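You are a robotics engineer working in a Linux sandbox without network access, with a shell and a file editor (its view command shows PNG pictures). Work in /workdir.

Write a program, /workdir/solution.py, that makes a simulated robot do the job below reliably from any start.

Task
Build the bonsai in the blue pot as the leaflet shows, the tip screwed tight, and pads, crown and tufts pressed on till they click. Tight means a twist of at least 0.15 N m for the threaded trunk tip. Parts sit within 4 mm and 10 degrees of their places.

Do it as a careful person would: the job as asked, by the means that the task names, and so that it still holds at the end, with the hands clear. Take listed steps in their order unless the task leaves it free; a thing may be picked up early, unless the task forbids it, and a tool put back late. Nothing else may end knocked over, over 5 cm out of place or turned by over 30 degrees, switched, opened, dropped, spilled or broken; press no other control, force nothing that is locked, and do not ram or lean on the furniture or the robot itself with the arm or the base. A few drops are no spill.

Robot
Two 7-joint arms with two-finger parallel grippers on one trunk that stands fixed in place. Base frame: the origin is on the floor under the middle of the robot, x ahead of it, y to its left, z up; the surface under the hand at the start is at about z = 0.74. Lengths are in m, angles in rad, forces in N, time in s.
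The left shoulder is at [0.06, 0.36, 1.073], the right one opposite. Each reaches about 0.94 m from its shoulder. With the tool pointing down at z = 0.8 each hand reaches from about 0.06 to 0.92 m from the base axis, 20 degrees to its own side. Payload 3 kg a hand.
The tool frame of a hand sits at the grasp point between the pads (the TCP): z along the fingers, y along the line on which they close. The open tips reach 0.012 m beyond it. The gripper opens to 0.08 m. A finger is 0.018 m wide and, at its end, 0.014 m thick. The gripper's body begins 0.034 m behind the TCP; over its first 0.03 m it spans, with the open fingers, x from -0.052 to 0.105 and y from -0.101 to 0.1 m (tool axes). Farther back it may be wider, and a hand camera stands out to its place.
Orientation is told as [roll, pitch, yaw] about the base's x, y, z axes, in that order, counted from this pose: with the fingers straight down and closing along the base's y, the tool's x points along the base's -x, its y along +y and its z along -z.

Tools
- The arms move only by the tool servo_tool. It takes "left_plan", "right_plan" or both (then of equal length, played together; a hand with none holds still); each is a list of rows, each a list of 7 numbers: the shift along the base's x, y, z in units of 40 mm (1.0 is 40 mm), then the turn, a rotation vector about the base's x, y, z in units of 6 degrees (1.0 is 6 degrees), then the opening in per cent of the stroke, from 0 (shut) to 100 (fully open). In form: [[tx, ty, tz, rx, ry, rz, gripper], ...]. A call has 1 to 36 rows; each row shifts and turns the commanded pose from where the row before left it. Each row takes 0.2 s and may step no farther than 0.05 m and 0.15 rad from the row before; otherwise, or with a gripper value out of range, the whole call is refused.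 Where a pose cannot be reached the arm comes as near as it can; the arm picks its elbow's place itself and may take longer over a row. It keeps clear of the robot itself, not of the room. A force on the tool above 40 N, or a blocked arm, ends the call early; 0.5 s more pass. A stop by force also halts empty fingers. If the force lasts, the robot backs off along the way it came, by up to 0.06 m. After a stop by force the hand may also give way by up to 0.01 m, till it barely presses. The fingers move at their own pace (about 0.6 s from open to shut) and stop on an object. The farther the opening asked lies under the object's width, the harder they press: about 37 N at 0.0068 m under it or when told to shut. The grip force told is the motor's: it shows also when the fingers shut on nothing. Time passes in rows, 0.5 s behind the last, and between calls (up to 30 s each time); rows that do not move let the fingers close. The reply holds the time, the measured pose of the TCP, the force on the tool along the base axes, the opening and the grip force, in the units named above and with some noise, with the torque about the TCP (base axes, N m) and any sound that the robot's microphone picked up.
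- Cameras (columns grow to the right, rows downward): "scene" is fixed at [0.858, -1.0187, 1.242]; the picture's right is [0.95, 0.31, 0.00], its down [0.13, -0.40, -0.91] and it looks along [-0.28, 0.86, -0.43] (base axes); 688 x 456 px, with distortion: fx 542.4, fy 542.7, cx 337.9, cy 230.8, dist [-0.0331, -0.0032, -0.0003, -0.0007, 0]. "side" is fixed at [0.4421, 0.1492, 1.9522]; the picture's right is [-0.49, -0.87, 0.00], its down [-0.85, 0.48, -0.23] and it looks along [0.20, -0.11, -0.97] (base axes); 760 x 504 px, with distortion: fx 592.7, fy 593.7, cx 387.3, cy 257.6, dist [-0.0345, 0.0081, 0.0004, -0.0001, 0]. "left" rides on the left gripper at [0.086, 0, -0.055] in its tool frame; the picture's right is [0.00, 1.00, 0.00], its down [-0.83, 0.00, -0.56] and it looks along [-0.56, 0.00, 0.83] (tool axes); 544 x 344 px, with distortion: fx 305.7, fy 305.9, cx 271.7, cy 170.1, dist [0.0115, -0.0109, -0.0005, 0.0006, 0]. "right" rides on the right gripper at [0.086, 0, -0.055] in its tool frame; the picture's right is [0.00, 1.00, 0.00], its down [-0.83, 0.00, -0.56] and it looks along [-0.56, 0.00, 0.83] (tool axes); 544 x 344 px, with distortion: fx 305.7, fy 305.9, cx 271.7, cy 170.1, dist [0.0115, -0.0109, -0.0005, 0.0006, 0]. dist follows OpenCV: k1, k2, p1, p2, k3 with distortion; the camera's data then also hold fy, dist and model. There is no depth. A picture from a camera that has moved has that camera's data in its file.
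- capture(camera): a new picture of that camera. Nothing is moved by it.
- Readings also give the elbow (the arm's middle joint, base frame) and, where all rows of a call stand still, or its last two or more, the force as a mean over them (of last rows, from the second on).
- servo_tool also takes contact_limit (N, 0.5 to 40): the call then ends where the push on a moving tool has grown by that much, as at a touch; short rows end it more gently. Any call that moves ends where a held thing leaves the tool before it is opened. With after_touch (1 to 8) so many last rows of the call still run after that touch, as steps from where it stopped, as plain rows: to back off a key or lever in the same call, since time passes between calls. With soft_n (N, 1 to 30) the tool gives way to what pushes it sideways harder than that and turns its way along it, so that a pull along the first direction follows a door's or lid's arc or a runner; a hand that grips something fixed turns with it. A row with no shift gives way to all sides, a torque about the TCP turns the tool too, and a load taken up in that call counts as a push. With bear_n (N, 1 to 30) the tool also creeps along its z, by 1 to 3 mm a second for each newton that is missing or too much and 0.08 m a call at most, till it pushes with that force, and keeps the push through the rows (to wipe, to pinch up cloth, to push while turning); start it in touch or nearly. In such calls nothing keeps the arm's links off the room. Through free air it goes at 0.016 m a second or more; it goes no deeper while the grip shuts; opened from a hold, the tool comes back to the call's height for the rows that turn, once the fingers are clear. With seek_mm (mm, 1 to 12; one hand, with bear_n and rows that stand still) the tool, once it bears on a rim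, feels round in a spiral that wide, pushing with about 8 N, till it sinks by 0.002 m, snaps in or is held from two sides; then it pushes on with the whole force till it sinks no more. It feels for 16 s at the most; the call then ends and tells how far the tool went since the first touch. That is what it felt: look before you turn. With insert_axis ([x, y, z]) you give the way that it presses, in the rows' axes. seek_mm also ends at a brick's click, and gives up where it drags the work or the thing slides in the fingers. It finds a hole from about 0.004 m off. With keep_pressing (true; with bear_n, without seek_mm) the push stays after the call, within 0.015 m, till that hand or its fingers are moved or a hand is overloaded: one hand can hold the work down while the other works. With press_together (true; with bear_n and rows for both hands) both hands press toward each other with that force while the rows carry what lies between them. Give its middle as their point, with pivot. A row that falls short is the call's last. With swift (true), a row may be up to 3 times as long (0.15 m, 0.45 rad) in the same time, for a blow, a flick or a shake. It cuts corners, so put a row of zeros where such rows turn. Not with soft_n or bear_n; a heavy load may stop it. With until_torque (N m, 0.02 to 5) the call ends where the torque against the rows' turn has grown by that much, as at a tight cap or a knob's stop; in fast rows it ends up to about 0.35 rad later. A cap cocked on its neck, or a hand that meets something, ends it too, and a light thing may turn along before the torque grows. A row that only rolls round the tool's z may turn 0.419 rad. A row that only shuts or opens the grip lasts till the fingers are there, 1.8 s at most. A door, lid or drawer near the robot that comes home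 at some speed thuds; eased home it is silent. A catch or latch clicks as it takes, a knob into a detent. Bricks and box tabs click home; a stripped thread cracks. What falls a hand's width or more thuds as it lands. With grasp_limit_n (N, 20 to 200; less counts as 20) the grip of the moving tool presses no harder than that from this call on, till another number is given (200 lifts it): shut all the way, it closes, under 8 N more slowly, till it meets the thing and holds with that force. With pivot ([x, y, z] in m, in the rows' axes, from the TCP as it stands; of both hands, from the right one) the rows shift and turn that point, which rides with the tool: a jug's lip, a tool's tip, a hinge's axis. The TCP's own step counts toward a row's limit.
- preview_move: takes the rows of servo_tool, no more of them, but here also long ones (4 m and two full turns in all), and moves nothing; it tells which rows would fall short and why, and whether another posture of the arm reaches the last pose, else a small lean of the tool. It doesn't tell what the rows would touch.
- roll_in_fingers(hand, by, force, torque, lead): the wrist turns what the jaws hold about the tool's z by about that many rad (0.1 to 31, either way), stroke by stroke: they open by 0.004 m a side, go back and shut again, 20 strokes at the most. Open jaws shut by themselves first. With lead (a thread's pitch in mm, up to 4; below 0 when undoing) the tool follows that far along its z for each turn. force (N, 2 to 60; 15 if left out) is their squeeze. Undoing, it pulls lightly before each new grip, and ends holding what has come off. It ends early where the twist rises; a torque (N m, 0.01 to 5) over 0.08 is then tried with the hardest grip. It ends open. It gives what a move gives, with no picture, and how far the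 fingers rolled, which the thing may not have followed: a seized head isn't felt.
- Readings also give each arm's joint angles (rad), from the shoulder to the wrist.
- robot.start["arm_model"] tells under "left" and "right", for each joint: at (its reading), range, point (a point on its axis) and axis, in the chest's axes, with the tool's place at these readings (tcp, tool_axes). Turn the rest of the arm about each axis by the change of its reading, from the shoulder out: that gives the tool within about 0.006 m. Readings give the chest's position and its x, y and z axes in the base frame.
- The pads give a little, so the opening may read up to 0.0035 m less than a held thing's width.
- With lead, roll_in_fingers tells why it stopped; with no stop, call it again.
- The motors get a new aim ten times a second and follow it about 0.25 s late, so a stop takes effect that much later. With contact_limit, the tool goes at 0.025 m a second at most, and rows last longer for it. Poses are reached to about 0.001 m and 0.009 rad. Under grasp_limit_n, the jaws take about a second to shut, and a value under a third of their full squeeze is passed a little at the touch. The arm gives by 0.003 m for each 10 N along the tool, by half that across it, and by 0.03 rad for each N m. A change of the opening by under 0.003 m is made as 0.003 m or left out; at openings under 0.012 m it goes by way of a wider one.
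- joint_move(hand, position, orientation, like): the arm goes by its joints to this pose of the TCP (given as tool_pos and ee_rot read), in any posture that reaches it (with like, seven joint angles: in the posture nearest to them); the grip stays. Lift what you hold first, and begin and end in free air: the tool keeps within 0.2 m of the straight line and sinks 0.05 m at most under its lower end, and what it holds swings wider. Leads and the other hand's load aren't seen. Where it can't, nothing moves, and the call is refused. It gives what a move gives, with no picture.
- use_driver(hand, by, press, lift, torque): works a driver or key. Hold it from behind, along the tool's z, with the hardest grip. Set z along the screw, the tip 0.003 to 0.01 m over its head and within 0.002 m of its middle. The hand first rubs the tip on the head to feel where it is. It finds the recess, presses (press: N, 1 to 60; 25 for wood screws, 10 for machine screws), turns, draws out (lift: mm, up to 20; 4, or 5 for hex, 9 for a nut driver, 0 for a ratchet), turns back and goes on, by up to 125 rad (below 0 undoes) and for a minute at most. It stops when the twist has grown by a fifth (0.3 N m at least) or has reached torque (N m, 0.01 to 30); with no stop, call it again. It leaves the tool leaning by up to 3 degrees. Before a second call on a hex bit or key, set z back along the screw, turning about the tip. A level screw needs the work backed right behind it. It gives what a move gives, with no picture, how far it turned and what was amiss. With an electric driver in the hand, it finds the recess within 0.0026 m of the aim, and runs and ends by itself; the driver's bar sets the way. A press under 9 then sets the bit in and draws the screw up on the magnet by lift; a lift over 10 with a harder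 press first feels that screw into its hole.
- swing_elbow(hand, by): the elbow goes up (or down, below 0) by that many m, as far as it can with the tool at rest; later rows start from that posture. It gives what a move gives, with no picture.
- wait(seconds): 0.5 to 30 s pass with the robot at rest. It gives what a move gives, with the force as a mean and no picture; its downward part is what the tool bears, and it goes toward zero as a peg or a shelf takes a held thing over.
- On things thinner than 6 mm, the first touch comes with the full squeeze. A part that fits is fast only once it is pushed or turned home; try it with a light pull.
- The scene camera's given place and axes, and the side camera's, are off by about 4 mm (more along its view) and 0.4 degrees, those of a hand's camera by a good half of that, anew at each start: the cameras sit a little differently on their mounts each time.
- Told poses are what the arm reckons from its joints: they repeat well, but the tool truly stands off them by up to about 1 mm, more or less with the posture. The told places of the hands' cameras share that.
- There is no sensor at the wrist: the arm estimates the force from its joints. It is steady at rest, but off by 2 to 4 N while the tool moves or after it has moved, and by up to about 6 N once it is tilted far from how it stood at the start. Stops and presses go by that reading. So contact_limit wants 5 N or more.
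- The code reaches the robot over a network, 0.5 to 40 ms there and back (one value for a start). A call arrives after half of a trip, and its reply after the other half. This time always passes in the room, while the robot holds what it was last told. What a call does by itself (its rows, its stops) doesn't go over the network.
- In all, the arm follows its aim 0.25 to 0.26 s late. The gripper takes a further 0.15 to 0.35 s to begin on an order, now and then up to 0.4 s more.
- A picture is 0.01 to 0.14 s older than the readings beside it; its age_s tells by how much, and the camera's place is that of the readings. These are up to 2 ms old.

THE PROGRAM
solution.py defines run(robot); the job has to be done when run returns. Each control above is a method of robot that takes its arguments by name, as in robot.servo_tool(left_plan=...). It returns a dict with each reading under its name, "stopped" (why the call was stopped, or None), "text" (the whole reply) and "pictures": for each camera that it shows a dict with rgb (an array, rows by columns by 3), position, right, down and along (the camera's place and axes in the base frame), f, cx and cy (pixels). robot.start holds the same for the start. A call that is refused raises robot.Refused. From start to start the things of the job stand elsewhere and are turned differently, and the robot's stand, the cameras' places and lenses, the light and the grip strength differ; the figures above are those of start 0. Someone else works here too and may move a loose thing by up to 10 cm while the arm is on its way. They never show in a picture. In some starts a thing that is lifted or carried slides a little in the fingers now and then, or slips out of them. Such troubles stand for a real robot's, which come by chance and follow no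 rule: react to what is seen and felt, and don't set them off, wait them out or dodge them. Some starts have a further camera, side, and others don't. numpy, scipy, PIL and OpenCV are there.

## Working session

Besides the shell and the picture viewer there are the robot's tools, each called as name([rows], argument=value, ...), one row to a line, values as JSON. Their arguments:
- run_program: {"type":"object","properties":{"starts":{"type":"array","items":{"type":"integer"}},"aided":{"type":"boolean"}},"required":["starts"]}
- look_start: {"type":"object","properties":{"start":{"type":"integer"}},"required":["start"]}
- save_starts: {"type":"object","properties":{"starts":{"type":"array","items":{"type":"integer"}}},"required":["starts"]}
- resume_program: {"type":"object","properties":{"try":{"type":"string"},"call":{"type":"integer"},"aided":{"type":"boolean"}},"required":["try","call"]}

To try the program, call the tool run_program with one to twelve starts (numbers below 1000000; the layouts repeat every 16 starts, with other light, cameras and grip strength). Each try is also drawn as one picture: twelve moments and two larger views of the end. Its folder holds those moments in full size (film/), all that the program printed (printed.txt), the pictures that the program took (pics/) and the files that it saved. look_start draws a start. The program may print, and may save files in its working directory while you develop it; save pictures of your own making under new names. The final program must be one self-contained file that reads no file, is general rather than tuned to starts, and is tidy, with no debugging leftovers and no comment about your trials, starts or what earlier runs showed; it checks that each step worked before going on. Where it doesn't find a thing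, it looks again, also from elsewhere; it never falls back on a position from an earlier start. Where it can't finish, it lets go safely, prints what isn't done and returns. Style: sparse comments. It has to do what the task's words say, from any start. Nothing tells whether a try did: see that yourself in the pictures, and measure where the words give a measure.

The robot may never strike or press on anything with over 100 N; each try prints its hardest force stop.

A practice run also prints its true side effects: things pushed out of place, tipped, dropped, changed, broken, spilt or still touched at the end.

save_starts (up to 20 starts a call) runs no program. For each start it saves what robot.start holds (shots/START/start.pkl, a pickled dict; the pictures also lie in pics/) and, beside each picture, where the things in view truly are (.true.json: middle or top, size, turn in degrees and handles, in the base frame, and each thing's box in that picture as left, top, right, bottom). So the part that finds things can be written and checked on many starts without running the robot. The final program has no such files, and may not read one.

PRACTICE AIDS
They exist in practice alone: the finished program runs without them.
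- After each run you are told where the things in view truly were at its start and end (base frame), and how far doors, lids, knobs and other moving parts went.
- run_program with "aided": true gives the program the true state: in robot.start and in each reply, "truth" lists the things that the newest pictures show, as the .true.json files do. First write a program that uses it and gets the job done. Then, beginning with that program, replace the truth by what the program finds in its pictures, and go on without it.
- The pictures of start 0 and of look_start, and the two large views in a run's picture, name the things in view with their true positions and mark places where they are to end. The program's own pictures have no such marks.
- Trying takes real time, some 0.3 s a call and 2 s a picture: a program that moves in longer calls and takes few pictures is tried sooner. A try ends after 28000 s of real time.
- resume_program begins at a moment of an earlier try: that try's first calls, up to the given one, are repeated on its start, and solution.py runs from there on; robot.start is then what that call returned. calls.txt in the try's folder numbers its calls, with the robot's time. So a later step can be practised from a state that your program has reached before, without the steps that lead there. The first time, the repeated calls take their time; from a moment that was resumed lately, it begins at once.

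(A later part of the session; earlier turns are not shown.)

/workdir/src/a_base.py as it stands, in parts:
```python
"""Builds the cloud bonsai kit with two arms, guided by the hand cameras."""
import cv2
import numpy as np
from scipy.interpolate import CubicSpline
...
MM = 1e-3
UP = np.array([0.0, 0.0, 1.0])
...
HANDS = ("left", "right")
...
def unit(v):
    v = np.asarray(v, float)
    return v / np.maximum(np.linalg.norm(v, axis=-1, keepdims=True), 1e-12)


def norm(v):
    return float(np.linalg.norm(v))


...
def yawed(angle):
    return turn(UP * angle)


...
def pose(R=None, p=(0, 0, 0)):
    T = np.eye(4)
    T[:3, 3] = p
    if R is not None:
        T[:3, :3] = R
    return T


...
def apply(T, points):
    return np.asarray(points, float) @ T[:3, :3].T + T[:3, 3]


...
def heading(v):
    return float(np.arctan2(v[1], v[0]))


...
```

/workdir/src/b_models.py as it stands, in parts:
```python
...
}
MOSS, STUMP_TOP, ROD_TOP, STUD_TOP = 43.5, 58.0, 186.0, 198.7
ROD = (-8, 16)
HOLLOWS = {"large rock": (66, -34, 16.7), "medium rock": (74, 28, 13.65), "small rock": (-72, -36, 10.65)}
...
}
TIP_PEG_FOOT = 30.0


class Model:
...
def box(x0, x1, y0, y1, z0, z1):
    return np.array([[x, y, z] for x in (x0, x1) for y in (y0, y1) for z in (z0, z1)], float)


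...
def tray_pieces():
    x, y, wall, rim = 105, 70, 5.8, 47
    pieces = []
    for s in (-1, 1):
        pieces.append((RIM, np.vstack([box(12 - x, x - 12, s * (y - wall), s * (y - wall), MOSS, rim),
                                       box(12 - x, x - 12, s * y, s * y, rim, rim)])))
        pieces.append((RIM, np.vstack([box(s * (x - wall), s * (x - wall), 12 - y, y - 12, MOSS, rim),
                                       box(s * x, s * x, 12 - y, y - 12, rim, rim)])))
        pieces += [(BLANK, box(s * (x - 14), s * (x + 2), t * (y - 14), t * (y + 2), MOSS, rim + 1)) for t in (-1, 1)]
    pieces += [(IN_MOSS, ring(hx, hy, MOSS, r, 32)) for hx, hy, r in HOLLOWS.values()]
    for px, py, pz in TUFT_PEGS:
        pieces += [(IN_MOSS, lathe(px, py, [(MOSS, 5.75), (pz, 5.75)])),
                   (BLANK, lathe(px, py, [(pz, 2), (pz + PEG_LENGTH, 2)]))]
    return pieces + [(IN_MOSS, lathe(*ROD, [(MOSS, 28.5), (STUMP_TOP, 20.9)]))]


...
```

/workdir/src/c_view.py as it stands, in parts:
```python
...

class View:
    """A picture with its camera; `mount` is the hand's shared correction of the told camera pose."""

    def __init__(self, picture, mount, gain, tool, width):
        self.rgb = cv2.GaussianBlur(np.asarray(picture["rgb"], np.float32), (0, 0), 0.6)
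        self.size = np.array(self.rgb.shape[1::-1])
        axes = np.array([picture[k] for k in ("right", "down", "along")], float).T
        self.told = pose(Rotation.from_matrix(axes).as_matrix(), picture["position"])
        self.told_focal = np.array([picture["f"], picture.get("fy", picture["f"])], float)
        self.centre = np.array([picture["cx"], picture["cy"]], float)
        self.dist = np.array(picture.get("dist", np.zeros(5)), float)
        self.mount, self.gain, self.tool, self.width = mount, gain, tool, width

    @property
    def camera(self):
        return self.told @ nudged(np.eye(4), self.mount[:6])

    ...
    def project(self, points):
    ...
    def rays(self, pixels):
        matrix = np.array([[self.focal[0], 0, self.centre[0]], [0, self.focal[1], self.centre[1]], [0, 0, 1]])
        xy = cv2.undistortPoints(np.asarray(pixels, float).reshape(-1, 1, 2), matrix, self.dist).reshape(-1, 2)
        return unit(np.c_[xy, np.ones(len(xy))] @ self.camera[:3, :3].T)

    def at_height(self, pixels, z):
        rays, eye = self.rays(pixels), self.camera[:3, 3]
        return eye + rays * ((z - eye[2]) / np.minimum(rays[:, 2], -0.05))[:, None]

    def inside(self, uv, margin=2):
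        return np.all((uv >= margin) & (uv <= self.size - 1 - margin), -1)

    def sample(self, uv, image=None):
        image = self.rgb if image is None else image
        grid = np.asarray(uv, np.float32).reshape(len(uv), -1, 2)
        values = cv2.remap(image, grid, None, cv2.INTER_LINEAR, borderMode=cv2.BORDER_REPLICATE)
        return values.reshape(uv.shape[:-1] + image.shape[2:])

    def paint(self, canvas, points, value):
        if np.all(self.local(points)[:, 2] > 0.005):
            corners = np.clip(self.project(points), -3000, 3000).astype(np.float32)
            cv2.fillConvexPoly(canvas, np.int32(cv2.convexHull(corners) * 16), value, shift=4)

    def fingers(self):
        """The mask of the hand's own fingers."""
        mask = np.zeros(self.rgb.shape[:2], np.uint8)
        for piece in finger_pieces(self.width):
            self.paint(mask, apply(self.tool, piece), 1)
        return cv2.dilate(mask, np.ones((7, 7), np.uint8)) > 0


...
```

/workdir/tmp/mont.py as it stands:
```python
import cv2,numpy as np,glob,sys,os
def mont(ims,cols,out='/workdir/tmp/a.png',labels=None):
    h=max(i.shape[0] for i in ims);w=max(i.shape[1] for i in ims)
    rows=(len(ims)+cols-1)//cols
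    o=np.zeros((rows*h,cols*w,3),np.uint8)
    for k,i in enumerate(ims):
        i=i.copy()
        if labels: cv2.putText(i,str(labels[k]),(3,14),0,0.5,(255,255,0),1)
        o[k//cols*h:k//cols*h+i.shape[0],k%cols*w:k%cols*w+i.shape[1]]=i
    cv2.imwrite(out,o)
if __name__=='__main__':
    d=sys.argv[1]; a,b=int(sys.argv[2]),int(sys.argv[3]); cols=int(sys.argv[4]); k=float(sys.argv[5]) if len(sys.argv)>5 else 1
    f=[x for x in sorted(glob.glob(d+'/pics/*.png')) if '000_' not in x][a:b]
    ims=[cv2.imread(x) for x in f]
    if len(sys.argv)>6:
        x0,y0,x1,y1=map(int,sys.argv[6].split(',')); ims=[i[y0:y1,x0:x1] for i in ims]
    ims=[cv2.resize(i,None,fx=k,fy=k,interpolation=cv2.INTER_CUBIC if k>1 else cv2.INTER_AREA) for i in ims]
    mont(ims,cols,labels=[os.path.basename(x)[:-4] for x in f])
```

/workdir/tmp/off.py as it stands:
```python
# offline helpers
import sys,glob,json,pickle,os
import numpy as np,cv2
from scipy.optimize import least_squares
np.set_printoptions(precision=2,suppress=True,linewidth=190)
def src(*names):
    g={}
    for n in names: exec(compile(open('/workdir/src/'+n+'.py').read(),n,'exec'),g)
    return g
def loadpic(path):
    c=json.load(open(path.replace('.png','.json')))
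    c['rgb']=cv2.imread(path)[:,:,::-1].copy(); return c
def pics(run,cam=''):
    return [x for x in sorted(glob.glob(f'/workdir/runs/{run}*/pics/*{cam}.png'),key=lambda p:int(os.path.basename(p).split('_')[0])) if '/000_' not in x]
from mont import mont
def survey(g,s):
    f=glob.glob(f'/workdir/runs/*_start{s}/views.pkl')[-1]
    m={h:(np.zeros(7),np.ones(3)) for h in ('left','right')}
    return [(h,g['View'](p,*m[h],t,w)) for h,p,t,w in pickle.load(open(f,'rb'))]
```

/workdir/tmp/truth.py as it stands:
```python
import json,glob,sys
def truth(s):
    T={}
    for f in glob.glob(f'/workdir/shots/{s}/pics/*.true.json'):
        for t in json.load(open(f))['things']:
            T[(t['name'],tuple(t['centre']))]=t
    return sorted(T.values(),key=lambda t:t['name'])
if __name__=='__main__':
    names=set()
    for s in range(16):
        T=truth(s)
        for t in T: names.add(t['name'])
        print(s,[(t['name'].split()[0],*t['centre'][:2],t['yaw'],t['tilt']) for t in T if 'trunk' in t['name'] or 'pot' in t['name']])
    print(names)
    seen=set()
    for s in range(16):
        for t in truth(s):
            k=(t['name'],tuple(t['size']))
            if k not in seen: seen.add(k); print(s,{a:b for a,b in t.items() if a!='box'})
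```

View /workdir/tmp/a.png

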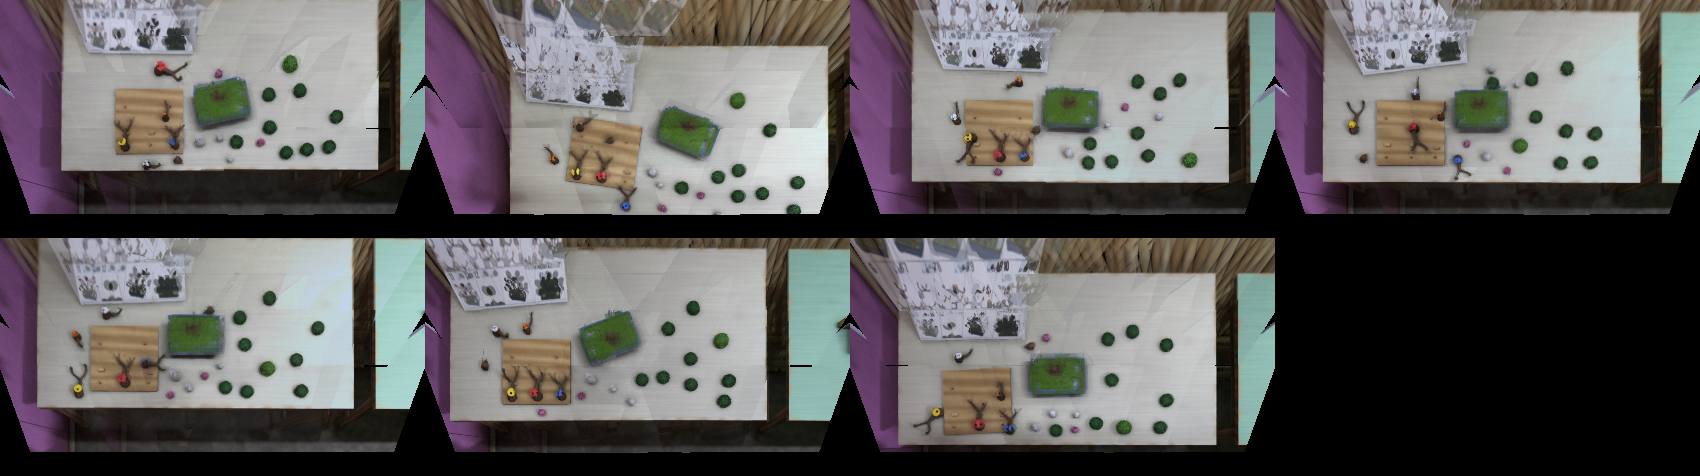

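```bash
cd /workdir; python3 - <<'E'
p='/workdir/src/c_view.py'; s=open(p).read()
s=s.replace('''    def fingers(self):
        """The mask of the hand's own fingers."""''','''    @cached_property
    def colour(self):
        """Redness, blueness and brightness, all against the table's."""
        rgb = self.rgb * np.float32(self.gain) + 0.03
        return np.log(rgb[..., 0] / rgb[..., 1]), np.log(rgb[..., 2] / rgb[..., 1]), rgb.max(-1)

    def layer(self, name):
        """How well each pixel has the named colour, from 0 to 1."""
        if name not in self.layers:
            self.layers[name] = COLOURS[name](self, *self.colour)
        return self.layers[name]

    def fingers(self):
        """The mask of the hand's own fingers."""''')
s=s.replace('''        self.mount, self.gain, self.tool, self.width = mount, gain, tool, width
''','''        self.mount, self.gain, self.tool, self.width = mount, gain, tool, width
        self.layers = {}
''')
s=s.replace('''

class View:''','''

def ramp(x, low, high):
    return np.clip((x - low) / (high - low), 0, 1)


def stone_colour(view, red, blue, bright):
    """Greyer than the table round about, and not in deep shade."""
    around = [cv2.resize(cv2.medianBlur(np.uint8(np.clip(x[::3, ::3], 0, 255)), 31), x.shape[::-1]).astype(np.float32)
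              for x in (blue * 250 + 128, bright * 150)]
    greyer = blue - np.maximum((around[0] - 128) / 250, -0.02)
    return ramp(greyer, 0.02, 0.06) * ramp(np.abs(red), 0.16, 0.1) * ramp(bright * 150 / (around[1] + 1), 0.55, 0.75)


COLOURS = {
    "table": lambda view, r, b, v: ramp(np.abs(r), 0.2, 0.12) * ramp(np.abs(b - 0.06), 0.26, 0.18) * ramp(v, 0.5, 0.65),
    "board": lambda view, r, b, v: ramp(np.abs(r - 0.2), 0.2, 0.14) * ramp(np.abs(b + 0.4), 0.28, 0.22) * ramp(v, 0.5, 0.65),
    "rim": lambda view, r, b, v: ramp(b - r, 0.15, 0.4) * ramp(r, 0, -0.1),
    "leaf": lambda view, r, b, v: ramp(r, -0.12, -0.26) * ramp(b, 0, -0.12),
    "lime": lambda view, r, b, v: ramp(r, -0.12, -0.26) * ramp(b - r, -0.05, -0.3),
    "tuft": lambda view, r, b, v: ramp(r, 0.22, 0.38) * ramp(b, 0.16, 0.27),
    "bark": lambda view, r, b, v: ramp(v, 0.68, 0.48) * ramp(r - b, 0.05, 0.17) * ramp(r, 0, 0.1),
    "red": lambda view, r, b, v: ramp(r, 0.6, 0.8) * ramp(np.abs(b), 0.27, 0.17) * ramp(v, 0.35, 0.5),
    "yellow": lambda view, r, b, v: ramp(b, -0.55, -0.75) * ramp(np.abs(r - 0.05), 0.25, 0.15) * ramp(v, 0.45, 0.6),
    "blue": lambda view, r, b, v: ramp(b, 0.3, 0.48) * ramp(r, -0.15, -0.28) * ramp(v, 0.4, 0.55),
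    "orange": lambda view, r, b, v: ramp(r, 0.33, 0.48) * ramp(b, -0.25, -0.42) * ramp(v, 0.45, 0.6),
    "white": lambda view, r, b, v: ramp(np.abs(r + 0.02), 0.18, 0.1) * ramp(b, -0.02, 0.06) * ramp(v, 0.6, 0.9),
    "stone": stone_colour,
}


class View:''',1)
open(p,'w').write(s)
p='/workdir/src/a_base.py'; s=open(p).read()
s=s.replace('import cv2\n','from functools import cached_property\n\nimport cv2\n')
open(p,'w').write(s)
E
cat > src/f_find.py <<'E'


# ---------------------------------------------------------------- finding things on the table

CELL = 0.0025
TABLE_HEIGHT, BOARD_HEIGHT = 0.74, 0.009


class Grid:
    """A patch of the table seen from above."""

    def __init__(self, low, high):
        self.low = np.array(low, float)
        self.xy = np.stack(np.meshgrid(*(np.arange(a, b, CELL) for a, b in zip(low, high)), indexing="ij"), -1)

    def at(self, z):
        return np.dstack([self.xy, np.full(self.xy.shape[:2], z)])

    def fuse(self, views, hidden, z, *names):
        """The named colours at height z, averaged over the views; near, steep views count most."""
        points = self.at(z)
        total, weights = np.zeros((len(names), *points.shape[:2])), np.full(points.shape[:2], 1e-6)
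        for view, mask in zip(views, hidden):
            uv, way = view.project(points), view.camera[:3, 3] - points
            weight = view.inside(uv) * (1 - view.sample(uv, np.float32(mask)))
            weight = weight * (0.3 * way[..., 2] / (way ** 2).sum(-1)) ** 3
            total += [weight * view.sample(uv, view.layer(name)) for name in names]
            weights += weight
        return total / weights

    def peaks(self, score, least, apart):
        """The places and heights of a score's peaks, the highest first."""
        score, found = score.copy(), []
        while score.max() > least and len(found) < 16:
            best = np.unravel_index(score.argmax(), score.shape)
            found.append((self.xy[best], best))
            score[np.linalg.norm(self.xy - self.xy[best], axis=-1) < apart] = 0
        return found


def disc_mean(image, radius):
    n = int(radius / CELL) + 1
    kernel = ramp(np.hypot(*np.mgrid[-n:n + 1, -n:n + 1]), radius / CELL + 0.5, radius / CELL - 0.5)
    return cv2.filter2D(image, -1, kernel / kernel.sum())


def largest_patch(mask):
    _, labels, stats, _ = cv2.connectedComponentsWithStats(np.uint8(mask))
    return labels == 1 + stats[1:, cv2.CC_STAT_AREA].argmax() if mask.any() else mask


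def table_colour(views):
    points = Grid((0.45, -0.45), (0.85, 0.45)).at(TABLE_HEIGHT)
    pixels = np.vstack([view.sample(uv)[view.inside(uv)] for view in views for uv in [view.project(points)]])
    pixels = pixels[(pixels.mean(1) > 0.8 * np.median(pixels.mean(1))) & (pixels[:, 2] > 0.6 * pixels[:, 0])]
    return np.median(pixels[pixels.max(1) <= max(250, np.percentile(pixels.max(1), 15))], axis=0)


def find_table(views):
    """The table top's least and greatest x and y."""
    grid = Grid((0.1, -0.95), (1.1, 0.95))
    top = largest_patch(disc_mean(grid.fuse(views, [v.fingers() for v in views], TABLE_HEIGHT, "table")[0], 0.005) > 0.5)
    rows, columns = (np.flatnonzero(top.sum(axis) > 0.25 * top.sum(axis).max()) for axis in (1, 0))
    return grid.xy[rows[0], columns[0]], grid.xy[rows[-1], columns[-1]]


def find_board(grid, views, hidden):
    """The outline of the wooden board, or None."""
    patch = largest_patch(disc_mean(grid.fuse(views, hidden, TABLE_HEIGHT + BOARD_HEIGHT, "board")[0], 0.005) > 0.5)
    if patch.sum() * CELL ** 2 < 0.015:
        return None
    return cv2.boxPoints(cv2.minAreaRect(np.float32(grid.xy[patch] / MM))) * MM


def find_leaflet(views, rng):
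    """The corners of the leaning leaflet, from features matched between pictures, or None."""
    sift, points = cv2.SIFT_create(), [np.zeros((0, 3))]
    features = [sift.detectAndCompute(cv2.resize(np.uint8(v.rgb[..., 1]), None, fx=2, fy=2), None) for v in views]
    for (a, (keys_a, looks_a)), (b, (keys_b, looks_b)) in combinations(zip(views, features), 2):
        if min(len(keys_a), len(keys_b)) < 2:
            continue
        matches = [m for m, n in cv2.BFMatcher().knnMatch(looks_a, looks_b, k=2) if m.distance < 0.8 * n.distance]
        if not matches:
            continue
        ray_a = a.rays(np.array([keys_a[m.queryIdx].pt for m in matches]) / 2 - 0.25)
        ray_b = b.rays(np.array([keys_b[m.trainIdx].pt for m in matches]) / 2 - 0.25)
        base, normal = b.camera[:3, 3] - a.camera[:3, 3], np.cross(ray_a, ray_b)
        depth = (np.cross(base, ray_b) * normal).sum(1) / ((normal ** 2).sum(1) + 1e-9)
        good = (np.abs(unit(normal) @ base) < 0.004) & (np.linalg.norm(normal, axis=1) > 0.15) & (depth > 0.1)
        points.append((a.camera[:3, 3] + ray_a * depth[:, None])[good])
    points = np.vstack(points)
    points = points[(np.abs(points[:, 2] - TABLE_HEIGHT - 0.16) < 0.14) & (np.abs(points[:, 0] - 0.9) < 0.35)]
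    best = []
    for _ in range(600 if len(points) > 20 else 0):
        p = rng.choice(points, 3, replace=False)
        normal = unit(np.cross(p[1] - p[0], p[2] - p[0]))
        if 0.3 < abs(normal[2]) < 0.8:
            best = max(best, points[np.abs((points - p[0]) @ normal) < 0.005], key=len)
    if len(best) < 20:
        return None
    middle = best.mean(0)
    normal = np.linalg.svd(best - middle, full_matrices=False)[2][2]
    across = unit(np.cross(UP, normal))
    upward = np.cross(normal, across)
    low, high = np.percentile((best - middle) @ across, [1, 99])
    margin = max(0.02, (LEAFLET_WIDTH - high + low) / 2 + 0.005)
    foot = middle - upward * (middle[2] - TABLE_HEIGHT) / upward[2]
    return np.array([foot + across * side + upward * up for side in (low - margin, high + margin) for up in (0, 0.32)])


def find_pot(grid, views, hidden):
    """The pot's rough pose from its blue rim round green moss, up to half a turn, or None."""
    rim, moss = np.float32(grid.fuse(views, hidden, TABLE_HEIGHT + RIM_TOP * MM, "rim", "leaf"))
    rim, n = disc_mean(rim, 0.004), int(0.13 / CELL)
    offsets = np.dstack(np.mgrid[-n:n + 1, -n:n + 1]) * CELL
    best = 0.55, None
    for yaw in np.radians(np.arange(0, 180, 3)):
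        edge = (np.abs(offsets @ yawed(yaw)[:2, :2]) - np.array(POT_HALF) * MM + 0.003).max(-1)
        score = sum(cv2.filter2D(image, -1, kernel / kernel.sum(), borderType=cv2.BORDER_CONSTANT) for image, kernel in
                    ((rim, np.abs(edge) < 0.003), (moss, np.abs(edge + 0.015) < 0.008)))
        if score.max() > best[0]:
            place = grid.xy[np.unravel_index(score.argmax(), score.shape)]
            best = score.max(), pose(yawed(yaw), [*place, TABLE_HEIGHT])
    return best[1]
E
python3 - <<'E'
p='/workdir/src/a_base.py'; s=open(p).read()
s=s.replace('from functools import cached_property\n','from functools import cached_property\nfrom itertools import combinations\n')
open(p,'w').write(s)
p='/workdir/src/b_models.py'; s=open(p).read()
s=s.replace('''MOSS, STUMP_TOP, ROD_TOP, STUD_TOP = 43.5, 58.0, 186.0, 198.7
''','''POT_HALF = (105, 70)
MOSS, RIM_TOP, STUMP_TOP, ROD_TOP, STUD_TOP = 43.5, 47.0, 58.0, 186.0, 198.7
''').replace('x, y, wall, rim = 105, 70, 5.8, 47','(x, y), wall, rim = POT_HALF, 5.8, RIM_TOP').replace('TIP_PEG_FOOT = 30.0\n','TIP_PEG_FOOT = 30.0\nLEAFLET_WIDTH = 0.42\n')
open(p,'w').write(s)
E
cat > tmp/c1.py <<'E'
from off import *
from truth import truth
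import time
g=src('a_base','b_models','c_view','d_arm','f_find'); globals().update(g)
ims=[]
for s in (32,33,34,35,36,38,39):
    V=survey(g,s); views=[v for h,v in V]; t=time.time()
    for h in HANDS:
        vs=[v for hh,v in V if hh==h]; vs[0].gain[:]=1/table_colour(vs)
    lo,hi=find_table(views); t1=time.time()
    leaf=find_leaflet(views,np.random.default_rng(0)); t2=time.time()
    grid=Grid(lo,hi); hidden=[v.fingers().astype(np.uint8) for v in views]
    for v,m in zip(views,hidden): v.paint(m,leaf,1)
    pot=find_pot(grid,views,hidden); board=find_board(grid,views,hidden); t3=time.time()
    print(s,lo,hi,'leaf',leaf[[0,2,3]].ravel(),'pot',pot[:2,3]*1e3,np.degrees(heading(pot[:3,0])),'board',np.linalg.norm(np.diff(board[:3],axis=0),axis=1)*1e3,np.diff([t,t1,t2,t3]))
    for v,m in zip(views,hidden): v.paint(m,apply(pot,box(-108,108,-73,73,0,48)*MM),1)
    A=grid.fuse(views,hidden,.755,'stone','bark','leaf','lime','tuft'); B=grid.fuse(views,hidden,.77,'red','yellow','blue','orange','white')
    im=A[0][...,None]*[255,255,255]+A[1][...,None]*[30,70,130]+A[2][...,None]*[0,140,0]+A[3][...,None]*[0,115,100]+A[4][...,None]*[255,0,255]+B[0][...,None]*[0,0,255]+B[1][...,None]*[0,255,255]+B[2][...,None]*[255,0,0]+B[3][...,None]*[0,130,255]
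    im=np.uint8(np.clip(im,0,255)); cv2.polylines(im,[np.int32((board-lo)/CELL)[:,::-1].copy()],True,(0,200,200))
    ims.append(im[::-1,::-1])
    v=views[0]; r,b,br=v.colour; row=100; cols=np.flatnonzero((b[40]>.45)&(r[40]>.3)); print('   wall',v.at_height([[cols[0],40]],0.1) if len(cols) else None)
mont(ims,3)
E
cd tmp; python3 c1.py
```

```text
32 [ 0.47 -0.67] [1.1 0.6] leaf [0.94 0.5  0.74 0.93 0.07 0.74 1.1  0.07 1.01] pot [720. -40.] 102.0 board [257.5 267.5] [0.59 1.56 1.31]
   wall [[0.35 0.91 0.1 ]]
33 [ 0.29 -0.77] [1.1  0.51] leaf [0.75 0.45 0.74 0.7  0.02 0.74 0.86 0.01 1.02] pot [ 607.5 -197.5] 69.0 board [260.92 270.82] [0.53 1.38 1.48]
   wall [[0.35 0.83 0.1 ]]
34 [ 0.42 -0.67] [1.1 0.6] leaf [0.86 0.06 0.74 0.88 0.49 0.74 1.04 0.48 1.02] pot [695.  -37.5] 87.0 board [257.5 270. ] [0.53 1.48 1.4 ]
   wall [[0.35 0.99 0.1 ]]
35 [ 0.42 -0.62] [1.1  0.66] leaf [0.85 0.5  0.74 0.9  0.07 0.74 1.06 0.09 1.02] pot [692.5  20. ] 90.0 board [257.5 270. ] [0.53 1.37 1.37]
   wall [[0.35 1.01 0.1 ]]
36 [ 0.47 -0.57] [1.1 0.7] leaf [0.89 0.53 0.74 0.9  0.1  0.74 1.06 0.1  1.02] pot [742.5  67.5] 90.0 board [257.5 267.5] [0.54 1.34 1.24]
   wall [[0.35 1.05 0.1 ]]
38 [ 0.42 -0.52] [1.1  0.75] leaf [0.87 0.69 0.74 0.9  0.26 0.74 1.07 0.27 1.02] pot [732.5 110. ] 111.0 board [257.5 270. ] [0.53 1.4  1.39]
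   wall [[0.35 1.04 0.1 ]]
39 [ 0.32 -0.62] [1.1  0.66] leaf [0.74 0.58 0.74 0.75 0.15 0.74 0.91 0.15 1.02] pot [587.5  15. ] 90.0 board [271.   257.49] [0.55 1.37 1.56]
   wall [[0.35 1.05 0.1 ]]
```

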